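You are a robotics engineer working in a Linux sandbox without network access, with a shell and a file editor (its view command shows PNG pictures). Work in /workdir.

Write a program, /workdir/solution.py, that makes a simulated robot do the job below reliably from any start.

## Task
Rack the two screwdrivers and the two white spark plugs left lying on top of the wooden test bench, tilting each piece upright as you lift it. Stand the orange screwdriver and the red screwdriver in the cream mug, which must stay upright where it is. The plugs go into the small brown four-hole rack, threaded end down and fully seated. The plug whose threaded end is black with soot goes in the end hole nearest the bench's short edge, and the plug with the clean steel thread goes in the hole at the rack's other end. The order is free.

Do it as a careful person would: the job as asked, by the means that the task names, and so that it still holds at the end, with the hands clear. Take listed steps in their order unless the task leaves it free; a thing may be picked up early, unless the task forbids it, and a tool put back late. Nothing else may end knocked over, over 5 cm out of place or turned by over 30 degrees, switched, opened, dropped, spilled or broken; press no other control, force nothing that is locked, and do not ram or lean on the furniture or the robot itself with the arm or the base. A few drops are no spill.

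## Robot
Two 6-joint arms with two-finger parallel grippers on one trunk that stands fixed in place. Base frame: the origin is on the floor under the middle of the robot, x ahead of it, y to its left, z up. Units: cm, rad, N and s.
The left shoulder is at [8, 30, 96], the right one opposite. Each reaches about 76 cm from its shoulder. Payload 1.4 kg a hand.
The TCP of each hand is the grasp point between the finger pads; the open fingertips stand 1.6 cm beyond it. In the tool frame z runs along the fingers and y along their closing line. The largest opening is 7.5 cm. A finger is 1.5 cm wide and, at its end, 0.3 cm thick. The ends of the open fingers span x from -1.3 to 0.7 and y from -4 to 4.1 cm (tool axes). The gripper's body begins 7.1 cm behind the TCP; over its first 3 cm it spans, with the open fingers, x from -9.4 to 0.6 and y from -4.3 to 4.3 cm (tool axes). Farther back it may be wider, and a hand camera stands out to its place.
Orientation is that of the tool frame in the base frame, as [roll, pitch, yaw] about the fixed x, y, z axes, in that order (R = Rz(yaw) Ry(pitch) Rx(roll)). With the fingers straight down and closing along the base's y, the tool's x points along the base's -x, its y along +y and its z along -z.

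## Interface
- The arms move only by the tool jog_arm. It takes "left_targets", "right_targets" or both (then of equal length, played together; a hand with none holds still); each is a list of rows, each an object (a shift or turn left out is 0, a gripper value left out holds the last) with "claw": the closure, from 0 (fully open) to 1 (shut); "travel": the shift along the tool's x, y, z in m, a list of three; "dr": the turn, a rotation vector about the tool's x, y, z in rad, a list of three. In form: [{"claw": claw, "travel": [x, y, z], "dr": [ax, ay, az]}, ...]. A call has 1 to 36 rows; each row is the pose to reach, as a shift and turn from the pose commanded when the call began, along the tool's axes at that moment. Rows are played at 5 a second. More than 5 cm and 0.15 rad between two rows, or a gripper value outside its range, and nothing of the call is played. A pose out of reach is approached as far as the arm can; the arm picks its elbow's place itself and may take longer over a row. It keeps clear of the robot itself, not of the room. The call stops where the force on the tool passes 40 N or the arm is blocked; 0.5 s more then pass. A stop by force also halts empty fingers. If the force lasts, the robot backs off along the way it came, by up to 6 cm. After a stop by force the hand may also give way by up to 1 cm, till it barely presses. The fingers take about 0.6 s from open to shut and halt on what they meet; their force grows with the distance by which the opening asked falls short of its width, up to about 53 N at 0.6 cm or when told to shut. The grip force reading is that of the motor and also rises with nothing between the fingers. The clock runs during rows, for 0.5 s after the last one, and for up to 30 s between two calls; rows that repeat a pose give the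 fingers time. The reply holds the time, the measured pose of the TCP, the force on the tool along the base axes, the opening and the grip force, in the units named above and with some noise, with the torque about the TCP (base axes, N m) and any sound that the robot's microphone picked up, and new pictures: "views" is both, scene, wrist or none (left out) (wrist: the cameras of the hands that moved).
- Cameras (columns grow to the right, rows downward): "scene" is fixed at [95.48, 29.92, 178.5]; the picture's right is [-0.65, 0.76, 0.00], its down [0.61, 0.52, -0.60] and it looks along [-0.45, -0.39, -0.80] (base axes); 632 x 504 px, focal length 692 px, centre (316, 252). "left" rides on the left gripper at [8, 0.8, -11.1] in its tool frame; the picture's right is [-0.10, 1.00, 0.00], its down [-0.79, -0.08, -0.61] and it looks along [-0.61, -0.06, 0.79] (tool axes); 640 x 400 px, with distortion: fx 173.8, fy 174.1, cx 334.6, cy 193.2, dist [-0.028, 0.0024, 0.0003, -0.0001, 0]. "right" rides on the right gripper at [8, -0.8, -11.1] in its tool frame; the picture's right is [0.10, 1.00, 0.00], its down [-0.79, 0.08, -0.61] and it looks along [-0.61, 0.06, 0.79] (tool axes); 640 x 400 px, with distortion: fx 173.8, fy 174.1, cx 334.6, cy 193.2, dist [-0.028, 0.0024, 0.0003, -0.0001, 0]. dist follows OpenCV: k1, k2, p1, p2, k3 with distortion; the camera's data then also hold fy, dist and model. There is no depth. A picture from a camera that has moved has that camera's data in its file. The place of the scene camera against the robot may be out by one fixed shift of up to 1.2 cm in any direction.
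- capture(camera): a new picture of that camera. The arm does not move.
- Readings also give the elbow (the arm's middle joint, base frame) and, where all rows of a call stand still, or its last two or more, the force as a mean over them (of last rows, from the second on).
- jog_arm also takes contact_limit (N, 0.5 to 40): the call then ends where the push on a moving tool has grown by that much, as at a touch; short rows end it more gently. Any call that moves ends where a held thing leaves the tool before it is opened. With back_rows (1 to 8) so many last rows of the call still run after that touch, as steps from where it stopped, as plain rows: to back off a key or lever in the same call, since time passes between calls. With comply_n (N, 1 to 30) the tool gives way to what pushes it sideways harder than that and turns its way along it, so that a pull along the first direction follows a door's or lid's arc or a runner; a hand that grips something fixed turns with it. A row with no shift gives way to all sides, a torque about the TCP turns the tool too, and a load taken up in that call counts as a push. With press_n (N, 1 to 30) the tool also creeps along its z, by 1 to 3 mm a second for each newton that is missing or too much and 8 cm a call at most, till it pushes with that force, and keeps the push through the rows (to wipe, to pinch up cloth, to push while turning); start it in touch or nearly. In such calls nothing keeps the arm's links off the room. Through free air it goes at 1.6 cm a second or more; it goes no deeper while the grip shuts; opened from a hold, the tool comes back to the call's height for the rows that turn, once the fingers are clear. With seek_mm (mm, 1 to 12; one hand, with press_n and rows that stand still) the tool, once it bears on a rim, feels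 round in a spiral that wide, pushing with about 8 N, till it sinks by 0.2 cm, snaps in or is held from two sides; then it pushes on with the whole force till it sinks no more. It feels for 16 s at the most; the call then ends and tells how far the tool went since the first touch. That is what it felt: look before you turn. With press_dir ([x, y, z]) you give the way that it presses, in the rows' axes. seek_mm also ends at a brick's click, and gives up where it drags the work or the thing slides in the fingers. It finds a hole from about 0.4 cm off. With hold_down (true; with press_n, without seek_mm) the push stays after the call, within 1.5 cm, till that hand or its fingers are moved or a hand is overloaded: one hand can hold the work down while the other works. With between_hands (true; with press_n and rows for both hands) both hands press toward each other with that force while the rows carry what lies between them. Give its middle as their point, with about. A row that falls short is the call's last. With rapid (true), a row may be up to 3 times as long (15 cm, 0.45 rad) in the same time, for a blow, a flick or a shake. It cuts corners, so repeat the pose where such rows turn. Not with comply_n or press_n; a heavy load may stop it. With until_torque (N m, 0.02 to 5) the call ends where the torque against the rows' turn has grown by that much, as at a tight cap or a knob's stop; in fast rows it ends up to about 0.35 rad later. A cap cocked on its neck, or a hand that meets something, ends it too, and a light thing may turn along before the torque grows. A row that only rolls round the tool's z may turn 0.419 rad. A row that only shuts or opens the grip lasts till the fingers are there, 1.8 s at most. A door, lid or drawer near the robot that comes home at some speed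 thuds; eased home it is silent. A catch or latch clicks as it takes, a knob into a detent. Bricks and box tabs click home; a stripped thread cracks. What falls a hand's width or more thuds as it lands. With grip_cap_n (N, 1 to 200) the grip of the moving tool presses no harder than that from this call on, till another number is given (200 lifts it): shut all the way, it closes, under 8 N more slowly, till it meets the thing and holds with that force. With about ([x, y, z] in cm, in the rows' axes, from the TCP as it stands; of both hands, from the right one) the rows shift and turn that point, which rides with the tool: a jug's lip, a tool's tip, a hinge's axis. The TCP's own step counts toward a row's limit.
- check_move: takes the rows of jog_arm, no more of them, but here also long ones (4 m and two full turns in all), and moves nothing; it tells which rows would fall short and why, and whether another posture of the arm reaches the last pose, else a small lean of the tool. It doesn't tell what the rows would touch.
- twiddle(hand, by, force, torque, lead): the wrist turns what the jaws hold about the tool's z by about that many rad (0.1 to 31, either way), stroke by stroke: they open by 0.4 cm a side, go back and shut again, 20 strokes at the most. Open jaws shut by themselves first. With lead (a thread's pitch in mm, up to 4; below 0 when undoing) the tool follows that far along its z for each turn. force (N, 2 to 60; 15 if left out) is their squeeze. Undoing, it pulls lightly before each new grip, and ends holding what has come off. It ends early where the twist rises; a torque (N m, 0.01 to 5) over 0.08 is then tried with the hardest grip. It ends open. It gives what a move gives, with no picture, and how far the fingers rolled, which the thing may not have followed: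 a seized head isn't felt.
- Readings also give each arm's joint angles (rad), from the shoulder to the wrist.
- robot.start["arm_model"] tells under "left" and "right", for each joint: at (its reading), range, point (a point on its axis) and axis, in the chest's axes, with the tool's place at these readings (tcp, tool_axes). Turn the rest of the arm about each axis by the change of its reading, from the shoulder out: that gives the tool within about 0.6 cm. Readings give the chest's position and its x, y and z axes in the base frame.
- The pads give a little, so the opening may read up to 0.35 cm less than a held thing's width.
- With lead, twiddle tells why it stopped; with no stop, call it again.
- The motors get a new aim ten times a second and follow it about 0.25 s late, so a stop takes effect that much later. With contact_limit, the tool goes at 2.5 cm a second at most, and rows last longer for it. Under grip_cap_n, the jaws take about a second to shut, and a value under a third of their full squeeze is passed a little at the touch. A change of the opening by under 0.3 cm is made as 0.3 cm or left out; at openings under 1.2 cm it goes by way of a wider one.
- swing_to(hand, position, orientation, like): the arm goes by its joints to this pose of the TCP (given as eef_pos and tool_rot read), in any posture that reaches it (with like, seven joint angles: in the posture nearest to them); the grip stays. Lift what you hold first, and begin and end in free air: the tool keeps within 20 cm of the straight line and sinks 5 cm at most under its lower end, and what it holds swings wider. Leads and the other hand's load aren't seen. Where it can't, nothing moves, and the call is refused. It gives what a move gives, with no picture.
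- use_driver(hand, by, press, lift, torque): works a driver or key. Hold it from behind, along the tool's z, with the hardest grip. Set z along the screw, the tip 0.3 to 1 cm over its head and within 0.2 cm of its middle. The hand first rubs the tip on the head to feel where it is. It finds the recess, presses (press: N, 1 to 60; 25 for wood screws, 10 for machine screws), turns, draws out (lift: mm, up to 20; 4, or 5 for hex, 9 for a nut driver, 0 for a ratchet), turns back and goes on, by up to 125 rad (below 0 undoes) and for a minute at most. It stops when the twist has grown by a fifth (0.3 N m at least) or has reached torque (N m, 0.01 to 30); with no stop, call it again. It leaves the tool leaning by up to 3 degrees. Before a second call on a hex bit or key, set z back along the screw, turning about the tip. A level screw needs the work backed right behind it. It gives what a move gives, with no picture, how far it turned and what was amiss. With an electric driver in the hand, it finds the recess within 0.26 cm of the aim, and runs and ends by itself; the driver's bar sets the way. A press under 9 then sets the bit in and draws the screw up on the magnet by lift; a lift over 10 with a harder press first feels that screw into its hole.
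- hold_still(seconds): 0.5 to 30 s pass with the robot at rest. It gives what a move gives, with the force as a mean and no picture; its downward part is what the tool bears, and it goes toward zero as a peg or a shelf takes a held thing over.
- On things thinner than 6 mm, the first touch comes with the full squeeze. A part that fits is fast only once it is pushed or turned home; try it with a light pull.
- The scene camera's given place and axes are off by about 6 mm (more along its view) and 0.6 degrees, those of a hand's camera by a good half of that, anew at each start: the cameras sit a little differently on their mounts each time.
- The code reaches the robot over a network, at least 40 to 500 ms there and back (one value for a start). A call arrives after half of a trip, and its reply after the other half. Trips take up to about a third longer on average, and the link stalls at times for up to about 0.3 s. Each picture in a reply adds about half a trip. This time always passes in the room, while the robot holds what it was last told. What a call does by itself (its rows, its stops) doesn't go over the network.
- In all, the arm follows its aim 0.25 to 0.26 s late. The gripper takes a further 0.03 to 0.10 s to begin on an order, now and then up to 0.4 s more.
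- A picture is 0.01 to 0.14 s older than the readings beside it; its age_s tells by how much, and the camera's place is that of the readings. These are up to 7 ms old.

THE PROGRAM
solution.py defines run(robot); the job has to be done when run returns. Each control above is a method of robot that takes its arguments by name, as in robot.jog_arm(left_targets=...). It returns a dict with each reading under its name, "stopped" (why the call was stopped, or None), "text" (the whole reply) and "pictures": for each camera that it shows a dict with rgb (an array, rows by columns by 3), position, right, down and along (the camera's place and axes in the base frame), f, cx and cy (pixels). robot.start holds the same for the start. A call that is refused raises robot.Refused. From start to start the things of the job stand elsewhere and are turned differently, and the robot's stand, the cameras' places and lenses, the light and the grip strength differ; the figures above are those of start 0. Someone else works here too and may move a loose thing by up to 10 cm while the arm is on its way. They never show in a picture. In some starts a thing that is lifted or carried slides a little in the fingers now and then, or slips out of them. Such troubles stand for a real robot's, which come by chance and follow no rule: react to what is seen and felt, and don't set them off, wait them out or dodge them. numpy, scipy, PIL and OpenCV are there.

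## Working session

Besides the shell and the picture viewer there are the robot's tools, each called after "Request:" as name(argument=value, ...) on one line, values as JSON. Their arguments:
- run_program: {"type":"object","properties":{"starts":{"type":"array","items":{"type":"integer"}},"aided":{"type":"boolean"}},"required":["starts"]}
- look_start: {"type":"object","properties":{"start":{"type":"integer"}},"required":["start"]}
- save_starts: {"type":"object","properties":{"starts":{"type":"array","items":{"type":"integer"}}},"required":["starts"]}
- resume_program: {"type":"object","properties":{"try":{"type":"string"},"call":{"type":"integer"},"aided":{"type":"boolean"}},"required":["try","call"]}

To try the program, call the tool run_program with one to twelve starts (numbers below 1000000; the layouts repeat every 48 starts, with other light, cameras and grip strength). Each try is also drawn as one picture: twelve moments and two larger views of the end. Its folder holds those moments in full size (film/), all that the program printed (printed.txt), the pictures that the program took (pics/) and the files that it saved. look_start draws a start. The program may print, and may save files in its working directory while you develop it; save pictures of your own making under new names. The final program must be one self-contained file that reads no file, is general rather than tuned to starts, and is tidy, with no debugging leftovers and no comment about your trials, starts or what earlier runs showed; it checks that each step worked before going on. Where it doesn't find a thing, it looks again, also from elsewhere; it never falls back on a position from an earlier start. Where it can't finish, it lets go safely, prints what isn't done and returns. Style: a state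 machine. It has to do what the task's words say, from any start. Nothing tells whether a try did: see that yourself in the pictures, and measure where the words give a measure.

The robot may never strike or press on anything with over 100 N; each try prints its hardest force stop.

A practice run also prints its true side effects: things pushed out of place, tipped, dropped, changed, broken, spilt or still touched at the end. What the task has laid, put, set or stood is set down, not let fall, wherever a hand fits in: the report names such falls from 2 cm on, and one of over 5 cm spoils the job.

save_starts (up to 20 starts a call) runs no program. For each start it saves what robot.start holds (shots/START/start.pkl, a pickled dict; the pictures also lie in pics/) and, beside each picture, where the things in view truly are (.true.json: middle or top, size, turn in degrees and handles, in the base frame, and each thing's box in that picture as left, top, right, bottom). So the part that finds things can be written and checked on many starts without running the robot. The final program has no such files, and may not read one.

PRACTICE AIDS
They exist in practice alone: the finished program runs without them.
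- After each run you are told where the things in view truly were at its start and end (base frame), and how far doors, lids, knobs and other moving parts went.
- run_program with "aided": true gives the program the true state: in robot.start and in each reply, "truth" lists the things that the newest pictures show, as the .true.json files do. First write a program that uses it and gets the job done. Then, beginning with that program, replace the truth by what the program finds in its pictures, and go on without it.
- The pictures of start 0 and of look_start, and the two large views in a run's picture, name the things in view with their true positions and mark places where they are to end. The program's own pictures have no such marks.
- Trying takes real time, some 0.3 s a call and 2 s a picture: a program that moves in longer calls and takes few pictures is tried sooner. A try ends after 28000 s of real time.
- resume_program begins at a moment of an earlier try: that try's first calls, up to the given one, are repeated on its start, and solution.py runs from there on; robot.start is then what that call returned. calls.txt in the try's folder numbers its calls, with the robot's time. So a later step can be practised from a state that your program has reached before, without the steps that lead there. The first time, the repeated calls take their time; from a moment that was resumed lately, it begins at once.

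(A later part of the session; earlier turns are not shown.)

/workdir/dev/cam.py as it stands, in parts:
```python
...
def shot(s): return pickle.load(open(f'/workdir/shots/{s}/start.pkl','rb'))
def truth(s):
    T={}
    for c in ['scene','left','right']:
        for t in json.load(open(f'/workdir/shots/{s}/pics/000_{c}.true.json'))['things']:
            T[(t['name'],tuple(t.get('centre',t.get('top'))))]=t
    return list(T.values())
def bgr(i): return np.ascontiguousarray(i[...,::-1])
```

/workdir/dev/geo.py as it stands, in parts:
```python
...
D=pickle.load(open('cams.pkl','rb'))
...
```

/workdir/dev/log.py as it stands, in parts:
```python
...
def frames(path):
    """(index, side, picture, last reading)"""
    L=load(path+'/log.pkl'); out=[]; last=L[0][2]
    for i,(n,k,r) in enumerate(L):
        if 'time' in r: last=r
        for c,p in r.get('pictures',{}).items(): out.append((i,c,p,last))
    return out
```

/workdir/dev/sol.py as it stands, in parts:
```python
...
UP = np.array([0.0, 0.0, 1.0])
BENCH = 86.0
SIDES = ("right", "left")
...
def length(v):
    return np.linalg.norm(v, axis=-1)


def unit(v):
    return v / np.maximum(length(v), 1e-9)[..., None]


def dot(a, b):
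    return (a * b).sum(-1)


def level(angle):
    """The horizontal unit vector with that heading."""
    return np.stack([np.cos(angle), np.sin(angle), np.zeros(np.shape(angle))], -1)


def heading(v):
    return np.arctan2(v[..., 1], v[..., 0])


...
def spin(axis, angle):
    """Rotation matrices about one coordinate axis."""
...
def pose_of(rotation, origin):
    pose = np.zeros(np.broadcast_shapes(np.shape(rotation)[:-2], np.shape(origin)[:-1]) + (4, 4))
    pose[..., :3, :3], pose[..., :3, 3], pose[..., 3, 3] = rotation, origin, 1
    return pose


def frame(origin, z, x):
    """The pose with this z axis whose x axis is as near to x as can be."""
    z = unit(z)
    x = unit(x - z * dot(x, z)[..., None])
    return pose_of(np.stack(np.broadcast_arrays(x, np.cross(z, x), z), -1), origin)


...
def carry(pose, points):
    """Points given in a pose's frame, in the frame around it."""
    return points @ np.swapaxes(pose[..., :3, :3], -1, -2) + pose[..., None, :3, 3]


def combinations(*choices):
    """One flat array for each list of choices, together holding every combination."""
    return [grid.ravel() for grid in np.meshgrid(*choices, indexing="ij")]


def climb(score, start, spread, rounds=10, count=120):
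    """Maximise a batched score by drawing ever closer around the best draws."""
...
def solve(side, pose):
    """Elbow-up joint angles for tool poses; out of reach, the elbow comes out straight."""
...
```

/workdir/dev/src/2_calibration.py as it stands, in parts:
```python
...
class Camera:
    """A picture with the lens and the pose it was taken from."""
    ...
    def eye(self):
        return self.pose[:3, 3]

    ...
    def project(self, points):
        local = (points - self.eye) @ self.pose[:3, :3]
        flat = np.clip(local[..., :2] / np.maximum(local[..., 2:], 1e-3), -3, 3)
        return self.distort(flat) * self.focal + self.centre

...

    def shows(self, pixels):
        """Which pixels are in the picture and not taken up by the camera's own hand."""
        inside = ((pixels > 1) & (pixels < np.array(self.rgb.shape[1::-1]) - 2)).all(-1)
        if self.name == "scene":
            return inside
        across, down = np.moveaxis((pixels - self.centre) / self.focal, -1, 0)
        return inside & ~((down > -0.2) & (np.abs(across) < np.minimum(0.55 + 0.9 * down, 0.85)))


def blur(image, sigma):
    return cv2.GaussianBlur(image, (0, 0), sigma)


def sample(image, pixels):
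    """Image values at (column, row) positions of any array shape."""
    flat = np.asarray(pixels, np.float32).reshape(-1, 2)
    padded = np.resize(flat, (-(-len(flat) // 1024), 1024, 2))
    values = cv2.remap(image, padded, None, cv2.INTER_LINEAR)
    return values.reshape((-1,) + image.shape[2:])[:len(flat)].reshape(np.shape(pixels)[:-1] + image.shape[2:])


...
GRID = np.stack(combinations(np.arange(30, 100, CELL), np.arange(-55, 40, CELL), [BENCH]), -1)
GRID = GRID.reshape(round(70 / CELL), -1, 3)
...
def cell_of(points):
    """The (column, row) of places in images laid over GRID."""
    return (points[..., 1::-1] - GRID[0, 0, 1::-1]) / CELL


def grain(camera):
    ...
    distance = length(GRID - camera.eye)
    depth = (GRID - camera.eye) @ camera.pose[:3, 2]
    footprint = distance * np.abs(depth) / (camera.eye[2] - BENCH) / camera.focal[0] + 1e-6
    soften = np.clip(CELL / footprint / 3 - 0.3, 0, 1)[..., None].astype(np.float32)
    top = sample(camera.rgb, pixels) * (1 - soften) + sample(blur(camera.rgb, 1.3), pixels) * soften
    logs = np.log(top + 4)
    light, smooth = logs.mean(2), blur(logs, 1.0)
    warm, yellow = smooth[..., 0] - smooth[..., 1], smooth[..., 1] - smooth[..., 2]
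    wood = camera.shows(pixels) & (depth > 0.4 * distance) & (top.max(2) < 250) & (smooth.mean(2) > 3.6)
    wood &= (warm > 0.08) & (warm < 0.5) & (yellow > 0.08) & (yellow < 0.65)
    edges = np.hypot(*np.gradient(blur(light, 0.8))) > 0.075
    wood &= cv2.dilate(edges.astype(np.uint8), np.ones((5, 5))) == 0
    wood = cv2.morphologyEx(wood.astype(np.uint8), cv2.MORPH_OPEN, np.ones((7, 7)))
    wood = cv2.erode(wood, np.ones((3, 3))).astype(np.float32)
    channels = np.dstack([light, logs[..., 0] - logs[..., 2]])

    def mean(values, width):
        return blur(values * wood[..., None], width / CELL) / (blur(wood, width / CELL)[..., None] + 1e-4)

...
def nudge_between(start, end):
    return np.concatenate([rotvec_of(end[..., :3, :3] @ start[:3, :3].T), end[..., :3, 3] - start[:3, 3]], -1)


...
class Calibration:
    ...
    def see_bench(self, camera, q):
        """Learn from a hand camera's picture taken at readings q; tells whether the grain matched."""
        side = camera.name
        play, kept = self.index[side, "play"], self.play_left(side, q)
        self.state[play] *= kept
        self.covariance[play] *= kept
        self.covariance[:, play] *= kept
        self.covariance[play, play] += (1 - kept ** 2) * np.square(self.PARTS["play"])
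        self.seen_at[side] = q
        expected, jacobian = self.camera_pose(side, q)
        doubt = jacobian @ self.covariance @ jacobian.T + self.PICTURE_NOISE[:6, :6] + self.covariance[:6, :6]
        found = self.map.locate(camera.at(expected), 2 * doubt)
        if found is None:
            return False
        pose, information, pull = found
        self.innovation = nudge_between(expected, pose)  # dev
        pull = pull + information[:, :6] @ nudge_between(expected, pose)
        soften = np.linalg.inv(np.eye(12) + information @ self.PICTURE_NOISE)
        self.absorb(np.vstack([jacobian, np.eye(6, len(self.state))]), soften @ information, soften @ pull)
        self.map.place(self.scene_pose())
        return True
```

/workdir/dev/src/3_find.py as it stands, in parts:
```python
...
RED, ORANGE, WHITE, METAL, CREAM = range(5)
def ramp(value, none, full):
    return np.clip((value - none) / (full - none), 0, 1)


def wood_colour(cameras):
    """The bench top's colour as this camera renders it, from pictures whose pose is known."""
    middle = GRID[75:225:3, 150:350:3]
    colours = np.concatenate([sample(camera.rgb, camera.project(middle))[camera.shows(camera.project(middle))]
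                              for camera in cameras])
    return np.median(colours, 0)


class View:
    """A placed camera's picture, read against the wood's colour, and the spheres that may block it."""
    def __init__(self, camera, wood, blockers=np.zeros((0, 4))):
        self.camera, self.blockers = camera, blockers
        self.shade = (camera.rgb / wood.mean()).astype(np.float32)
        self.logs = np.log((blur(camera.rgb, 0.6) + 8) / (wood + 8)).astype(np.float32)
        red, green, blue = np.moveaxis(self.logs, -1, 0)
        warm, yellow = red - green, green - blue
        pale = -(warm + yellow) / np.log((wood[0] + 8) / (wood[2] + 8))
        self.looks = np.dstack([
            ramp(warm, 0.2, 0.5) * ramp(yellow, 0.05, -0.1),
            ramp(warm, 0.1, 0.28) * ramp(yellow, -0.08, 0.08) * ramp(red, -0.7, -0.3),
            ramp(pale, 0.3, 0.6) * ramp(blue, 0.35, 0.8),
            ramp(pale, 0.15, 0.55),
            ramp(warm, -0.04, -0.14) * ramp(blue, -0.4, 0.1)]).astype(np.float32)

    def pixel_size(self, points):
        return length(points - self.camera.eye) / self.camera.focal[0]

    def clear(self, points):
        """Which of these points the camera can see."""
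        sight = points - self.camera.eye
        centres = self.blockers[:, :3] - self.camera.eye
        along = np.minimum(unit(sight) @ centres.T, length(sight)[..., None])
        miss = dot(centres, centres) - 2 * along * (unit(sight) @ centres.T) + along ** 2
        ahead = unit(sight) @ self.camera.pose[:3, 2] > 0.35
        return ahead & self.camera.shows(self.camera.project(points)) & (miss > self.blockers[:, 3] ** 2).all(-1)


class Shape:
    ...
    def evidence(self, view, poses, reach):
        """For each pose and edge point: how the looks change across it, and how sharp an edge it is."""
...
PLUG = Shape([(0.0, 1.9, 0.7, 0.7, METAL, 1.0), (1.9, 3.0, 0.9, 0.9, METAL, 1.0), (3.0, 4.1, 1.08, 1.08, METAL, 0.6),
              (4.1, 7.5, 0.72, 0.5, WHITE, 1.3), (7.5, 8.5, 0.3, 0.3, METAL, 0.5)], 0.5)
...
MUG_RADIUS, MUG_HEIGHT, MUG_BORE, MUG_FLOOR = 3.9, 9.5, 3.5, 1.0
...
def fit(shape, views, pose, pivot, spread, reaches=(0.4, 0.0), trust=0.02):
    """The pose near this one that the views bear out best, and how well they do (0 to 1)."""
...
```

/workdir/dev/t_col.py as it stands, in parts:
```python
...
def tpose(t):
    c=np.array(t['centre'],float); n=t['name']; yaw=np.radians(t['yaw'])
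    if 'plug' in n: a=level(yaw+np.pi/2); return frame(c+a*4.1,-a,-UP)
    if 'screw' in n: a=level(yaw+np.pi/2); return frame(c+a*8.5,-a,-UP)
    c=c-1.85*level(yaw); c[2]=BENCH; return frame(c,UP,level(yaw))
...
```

View /workdir/dev/m1.png

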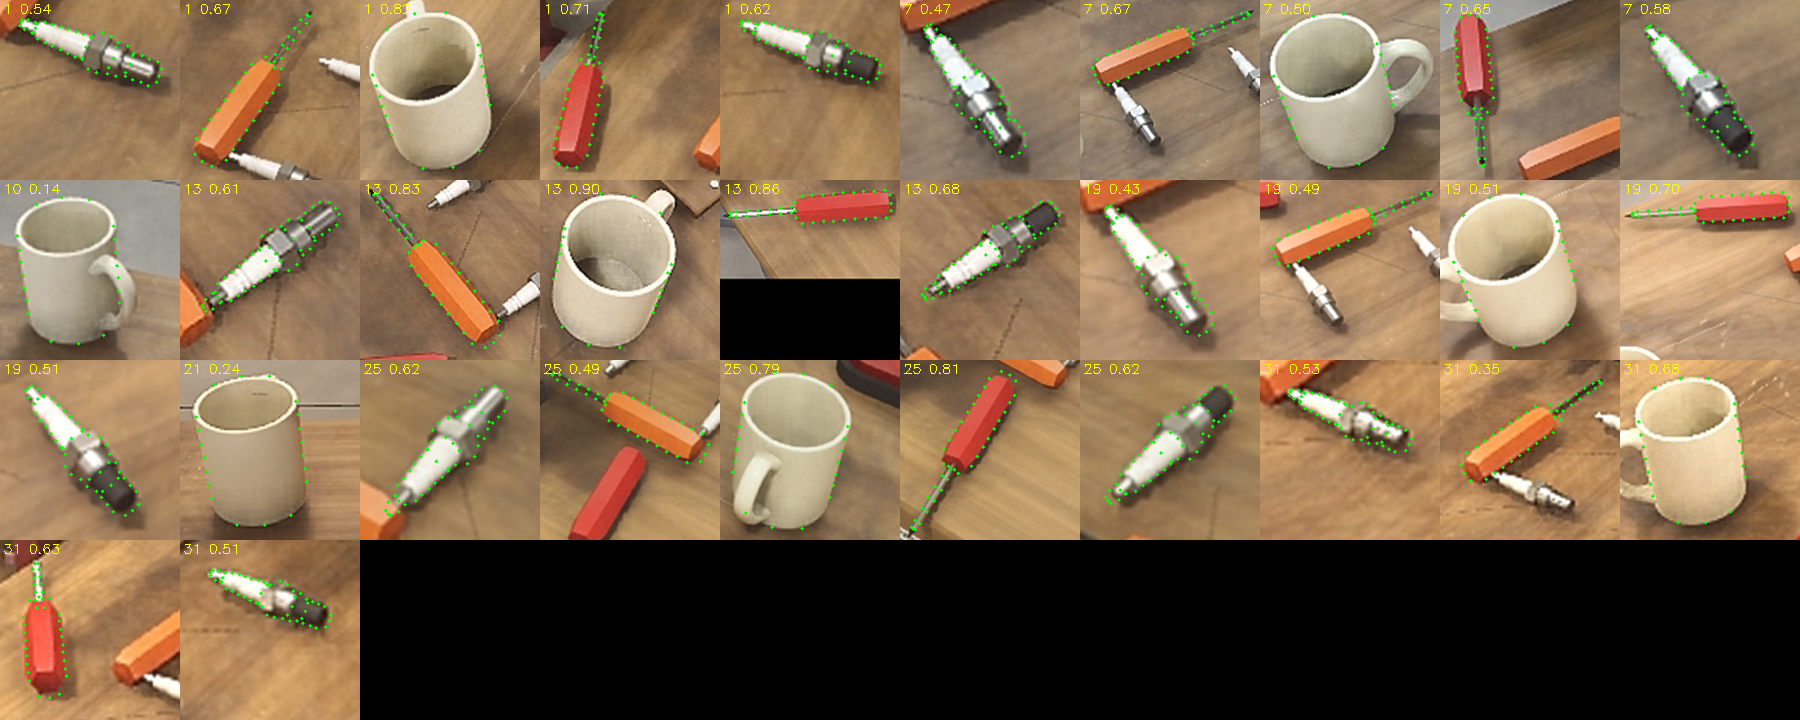

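```bash
cd /workdir/dev; python - <<'E'
p='src/3_find.py'; t=open(p).read()
t=t.replace('''        ahead = unit(sight) @ self.camera.pose[:3, 2] > 0.35
        return ahead & self.camera.shows(self.camera.project(points)) & (miss > self.blockers[:, 3] ** 2).all(-1)
''','''        return self.camera.frames(points) & (miss > self.blockers[:, 3] ** 2).all(-1)
''')
t=t.replace('''        self.camera, self.blockers = camera, blockers
''','''        self.camera, self.blockers = camera, blockers[length(blockers[:, :3] - camera.eye) > blockers[:, 3] + 3.5]
''')
t=t.replace('''[camera.shows(camera.project(middle))]''','''[camera.shows(middle)]''')
t=t.replace('''        self.logs = np.log((blur(camera.rgb, 0.6) + 8) / (wood + 8)).astype(np.float32)
        red, green, blue = np.moveaxis(self.logs, -1, 0)
''','''        self.light = np.log(self.shade.mean(2) + 0.1)
        red, green, blue = np.moveaxis(np.log((blur(camera.rgb, 0.6) + 8) / (wood + 8)), -1, 0)
''')
t=t.replace('''ramp(warm, 0.1, 0.28) * ramp(yellow, -0.08, 0.08) * ramp(red, -0.7, -0.3),''','''ramp(warm, 0.08, 0.24) * ramp(yellow, -0.06, 0.08) * ramp(red, -0.7, -0.3),''')
t=t.rstrip()+'''


def search(shape, view, poses, count):
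    """The few of many poses that a view bears out best, no two of them alike."""
    if not len(poses):
        return []
    scores = shape.evidence(view, poses, 0.6)[0] @ shape.weight
    ends = carry(poses, np.outer([0, shape.parts[-1][1]], UP))
    chosen = []
    while len(chosen) < count and scores.max() > 0.1 * shape.weight.sum():
        best = np.argmax(scores)
        chosen.append(poses[best])
        scores[length(ends - ends[best]).max(1) < 4] = 0
    return chosen


def rim_evidence(view, centres, inside, outside):
    """How much brighter a level rim is than what lies within and without, at points all round it."""
    outward = level(np.linspace(0, 2 * np.pi, 20, endpoint=False))
    middle = centres[..., None, :] + outward * (inside + outside) / 2
    normal = unit(np.cross(np.cross(UP, outward), view.camera.eye - middle))
    normal *= np.sign(dot(normal, outward))[..., None] * 1.1 * view.pixel_size(middle)[..., None]
    half = outward * (outside - inside) / 2

    def step(edge, across):
        return (sample(view.light, view.camera.project(edge - across))
                - sample(view.light, view.camera.project(edge + across)))

    return step(middle - half, -normal), step(middle + half, normal), middle


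SLEEVE_BORE, SLEEVE_RADIUS, HOLE_PITCH = 1.27, 1.8, 5.0
HOLE_FLOOR, SLEEVE_TOP = BENCH + 1.2, BENCH + 4.0
HOLES = np.outer(np.arange(4) * HOLE_PITCH, [1.0, 0.0, 0.0])


def sleeve_evidence(view, centres):
    within, without, points = rim_evidence(view, centres, SLEEVE_BORE, SLEEVE_RADIUS)
    return np.tanh(within) + 0.3 * np.tanh(without), points


def mug_evidence(view, centres):
    within, without, points = rim_evidence(view, centres, MUG_BORE, MUG_RADIUS)
    pale = sample(view.looks, view.camera.project(points))[..., CREAM]
    return (np.tanh(within / 0.25) + np.tanh(without / 0.25)) * (0.15 + 0.35 * pale), points


def fit_rims(evidence, views, centres_for, spread):
    """The parameters for which the views best bear out some rims, and how well they do (0 to 1)."""
    start = np.zeros(len(spread))
    views = [(view, view.clear(evidence(view, centres_for(start[None]))[1][0])) for view in views]
    views = [(view, seen / seen.size) for view, seen in views if seen.mean() > 0.2]
    if not views:
        return start, 0.0

    def scores(draws):
        return np.array([(evidence(view, centres_for(draws))[0] * seen).sum((1, 2)) for view, seen in views])

    best, _ = climb(lambda draws: scores(draws).sum(0), start, spread, rounds=9, count=96)
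    return best, max(score / max(seen.sum(), 0.5) for score, (_, seen) in zip(scores(best[None])[:, 0], views))


def fit_rack(views, rack, spread=0.4):
    """Refine the rack's pose: its origin is the mouth of the hole nearest the robot's end of the bench."""
    def poses_for(draws):
        return rack @ pose_of(spin(2, draws[:, 3]), draws[:, :3])

    best, quality = fit_rims(sleeve_evidence, views, lambda draws: carry(poses_for(draws), HOLES),
                             [spread, spread, 0.2 * spread, 0.04 * spread])
    return poses_for(best[None])[0], quality


def fit_mug(views, rim, spread=0.6):
    """Refine the place of the middle of the mug's rim."""
    best, quality = fit_rims(mug_evidence, views, lambda draws: rim + (draws @ np.eye(2, 3))[:, None], [spread] * 2)
    return rim + best @ np.eye(2, 3), quality


def response(evidence, view, height):
    """How like a rim each place at that height looks, over every other cell of GRID."""
    centres = GRID[::2, ::2] + (height - BENCH) * UP
    seen = view.clear(centres)
    scores = np.zeros(seen.shape, np.float32)
    if seen.any():
        scores[seen] = evidence(view, centres[seen])[0].mean(-1)
    return centres, scores


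def search_rack(view):
    centres, scores = response(sleeve_evidence, view, SLEEVE_TOP)
    scores = cv2.dilate(scores, np.ones((2, 2)))
    best = (-np.inf, None)
    for turn in np.radians(np.arange(-30, 31, 2)):
        row = np.array([sample(scores, cell_of(centres + hole * HOLE_PITCH * level(turn)) / 2) for hole in range(4)])
        total = row.mean(0) + row.min(0)
        if total.max() > best[0]:
            best = (total.max(), frame(centres.reshape(-1, 3)[total.argmax()], UP, level(turn)))
    return best[1]


def search_mug(view, allowed):
    centres, scores = response(mug_evidence, view, BENCH + MUG_HEIGHT)
    return centres.reshape(-1, 3)[(scores * allowed(centres)).argmax()]


def handle_heading(views, rim):
    """Which way the mug's handle points."""
    turns = np.radians(np.arange(0, 360, 8))
    arc = np.array([(5.2, -1.5), (6.3, -2.1), (7.1, -3.3), (7.2, -4.6), (6.8, -5.9), (5.8, -6.8)])
    body = rim - np.outer([1.5, 4.0, 6.5], UP)
    total = np.zeros(len(turns))
    for view in views:
        points = [rim + arc[:, :1] * level(turns + aside)[:, None] + arc[:, 1:] * UP for aside in (0, -0.35, 0.35)]
        sight = unit(points[0] - view.camera.eye)
        apart = (length(np.cross(sight[..., None, :], body - view.camera.eye)) > MUG_RADIUS + 0.4).all(-1)
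        on, left, right = (sample(view.looks, view.camera.project(p))[..., CREAM] for p in points)
        total += ((on - 0.25 * (left + right) - 0.35) * apart * view.clear(points[0])).sum(1)
    return turns[np.argmax(total + 0.5 * (np.roll(total, 1) + np.roll(total, -1)))]


def thread_shade(view, pose):
    """How bright a plug's thread is beside its hexagon and insulator; None where it cannot be seen."""
    shades = []
    for low, high, radius in ((0.4, 1.5, 0.45), (2.2, 3.9, 0.6), (4.6, 6.2, 0.35)):
        heights, across = combinations(np.linspace(low, high, 6), np.linspace(-radius, radius, 7))
        points = carry(pose, np.outer(heights, UP))
        toward = unit(view.camera.eye - points)
        side = unit(np.cross(pose[:3, 2], toward))
        points += across[:, None] * side + radius * np.cross(side, pose[:3, 2])
        if view.clear(points).mean() < 0.8 or abs(toward[0] @ pose[:3, 2]) > 0.8:
            return None
        shades.append(np.log(sample(view.shade, view.camera.project(points))[:, 1].mean() + 0.02))
    return shades[0] - (shades[1] + shades[2]) / 2


'''
open(p,'w').write(t)
p='src/2_calibration.py'; t=open(p).read()
a=t.index('    def shows(self, pixels):'); b=t.index('def blur(')
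t=t[:a]+'''    def frames(self, points):
        """Which points fall within the picture."""
        pixels = self.project(points)
        inside = ((pixels > 1) & (pixels < np.array(self.rgb.shape[1::-1]) - 2)).all(-1)
        return inside & (unit(points - self.eye) @ self.pose[:3, 2] > 0.4)

    def shows(self, points):
        """Which points fall within the picture and well clear of the camera's own hand."""
        across, down = np.moveaxis((self.project(points) - self.centre) / self.focal, -1, 0)
        hand = (down > -0.2) & (np.abs(across) < np.minimum(0.55 + 0.9 * down, 0.85))
        return self.frames(points) & ~(hand & (self.name != "scene"))


'''+t[b:]
t=t.replace("wood = camera.shows(pixels) & (depth > 0.4 * distance) & (top","wood = camera.shows(GRID) & (top")
t=t.replace('''        self.innovation = nudge_between(expected, pose)  # dev
        pull = pull + information[:, :6] @ nudge_between(expected, pose)
''','''        off = nudge_between(expected, pose)
        self.innovation = off  # dev
        if off @ np.linalg.solve(doubt, off) > 30:
            self.covariance[play, play] += 0.012 ** 2
        pull = pull + information[:, :6] @ off
''')
open(p,'w').write(t)
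E
cat > t_find.py <<'E'
from t_col import *
import time
def rimdraw(view,cs,rs,size=200):
    P=np.concatenate([c+r*level(np.arange(0,6.28,.31)) for c in cs for r in rs]); px=view.camera.project(P); lo=px.min(0)-10; k=size/(px.max(0)+10-lo).max()
    U,V=np.meshgrid(np.arange(size),np.arange(size)); im=bgr(np.clip(cv2.remap(view.camera.rgb,(np.dstack([U,V])/k+lo).astype(np.float32),None,cv2.INTER_CUBIC),0,255).astype(np.uint8))
    for p in (px-lo)*k: im[min(size-1,int(p[1]+.5)),min(size-1,int(p[0]+.5))]=(0,255,0)
    return im
if __name__=='__main__':
  o=[];sh=[]
  for s in range(36):
    c=Camera('scene',shot(s)['pictures']['scene']); v=View(c,wood_colour([c])); T={t['name']:t for t in truth(s)}; t=time.time()
    r,q=fit_rack([v],search_rack(v)); h=np.array(T['fouled spark plug']['centre'])+[4.5,16.1,3]
    m,qm=fit_mug([v],search_mug(v,lambda p:1)); mt=tpose(T['mug'])[:3,3]+9.5*UP
    hh=(np.degrees(handle_heading([v],m))-T['mug']['yaw']+180)%360-180
    o.append([s,*(r[:3,3]-h),np.degrees(heading(r[:3,0])),q,*(m-mt-(r[:3,3]-h))[:2],qm,hh,time.time()-t])
    sh.append([thread_shade(v,fit(PLUG,[v],tpose(T[n]),5,(0,1,1,.05,0),(.8,.4,0))[0]) or np.nan for n in('fouled spark plug','spare spark plug')])
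  o=np.array(o); print(np.percentile(o,[0,10,50,90,100],axis=0)); print(o[(abs(o[:,9])>25)|(o[:,8]<.35)|(o[:,5]<.3)|(abs(o[:,6:8]).max(1)>1.2)])
  print(np.nanpercentile(sh,[0,10,50,90,100],axis=0).T)
  for run in D:
    cams=list(map(mk,D[run])); W={n:wood_colour([c for c in cams if c.name==n][:6]) for n in ('scene',)+SIDES}; V=[View(c,W[c.name]) for c in cams]
    r,q=fit_rack(V[:1],search_rack(V[0])); V=[v for v in V if v.camera.name=='scene' or v.camera.shows(carry(r,HOLES)).all()]
    def cf(d): return carry(r@pose_of(spin(2,d[:,3]),d[:,:3]),HOLES)
    b,q=fit_rims(sleeve_evidence,V,cf,[.4,.4,.3,.02]); r2=r@pose_of(spin(2,b[3]),b[:3]); print(run,len(V),r2[:3,3],round(q,2))
    import sol
    for rad in (1.15,1.2,1.25,1.3,1.35): print(rad,round(float(sum(np.tanh(rim_evidence(v,carry(r2,HOLES),rad,1.8)[0]).mean() for v in V)),2),end='; ')
    for rad in (1.7,1.75,1.8,1.85,1.9): print(rad,round(float(sum(np.tanh(rim_evidence(v,carry(r2,HOLES),1.25,rad)[1]).mean() for v in V)),2),end='; ')
    print(); print('  single-view',np.array([fit_rack([v],r2,.25)[0][:3,3]-r2[:3,3] for v in V]).std(0))
E
time python t_find.py
```

```text
[[   0.     -1.84   -1.65   -1.5    -0.73    0.68   -1.06   -0.85    0.33 -170.      1.1 ]
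 [   3.5    -1.21   -1.14   -0.73   -0.39    0.73   -0.33   -0.59    0.55  -21.      1.47]
 [  17.5     0.22   -0.     -0.27   -0.03    0.81    0.05    0.02    0.74   -0.5     1.82]
 [  31.5     1.23    1.29    0.21    0.66    0.9     0.28    0.5     0.88    8.      2.05]
 [  35.      1.65    1.92    0.32    0.75    0.99    0.61    1.07    0.92  164.      2.63]]
[[   2.      1.03    0.84   -0.4     0.11    0.86    0.16   -0.06    0.8   -38.      1.97]
 [   4.      0.42    1.71   -0.75   -0.2     0.77   -0.28    0.29    0.92  164.      1.98]
 [   9.      0.85   -0.14    0.27   -0.73    0.78   -0.33   -0.05    0.33   -3.      1.64]
 [  10.     -0.88    0.77   -0.01    0.48    0.85    0.61   -0.8     0.56   85.      1.81]
 [  21.      0.67    0.56   -0.13    0.43    0.93    0.41   -0.53    0.68  -32.      1.92]
 [  25.     -0.84    0.53   -0.44   -0.23    0.73    0.08   -0.31    0.69 -170.      1.63]
 [  26.      0.44    1.      0.      0.51    0.78    0.16    0.61    0.54 -126.      2.03]]
[[-1.23 -1.19 -1.06 -0.98 -0.95]
 [-0.43 -0.39 -0.3  -0.16 -0.14]]
004_start0 16 [48.57  6.75 89.59] 0.81
1.15 9.66; 1.2 9.64; 1.25 9.12; 1.3 8.06; 1.35 6.48; 1.7 3.69; 1.75 4.08; 1.8 4.18; 1.85 4.0; 1.9 3.67; 
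  single-view [0.12 0.11 0.05]
004_start3 22 [48.33 17.52 89.58] 0.86
1.15 12.69; 1.2 12.28; 1.25 11.32; 1.3 9.75; 1.35 7.69; 1.7 4.39; 1.75 4.99; 1.8 5.24; 1.85 5.15; 1.9 4.84; 
  single-view [0.15 0.14 0.07]
004_start17 15 [49.04 11.49 89.6 ] 0.88
1.15 9.23; 1.2 9.2; 1.25 8.71; 1.3 7.7; 1.35 6.16; 1.7 3.52; 1.75 3.95; 1.8 4.13; 1.85 4.08; 1.9 3.84; 
  single-view [0.08 0.06 0.03]
004_start26 10 [49.18 -3.67 89.6 ] 0.85
1.15 5.7; 1.2 5.7; 1.25 5.43; 1.3 4.86; 1.35 3.95; 1.7 2.5; 1.75 2.72; 1.8 2.77; 1.85 2.64; 1.9 2.42; 
  single-view [0.15 0.15 0.03]
real	1m33.219s
user	1m26.822s
sys	0m7.394s
```

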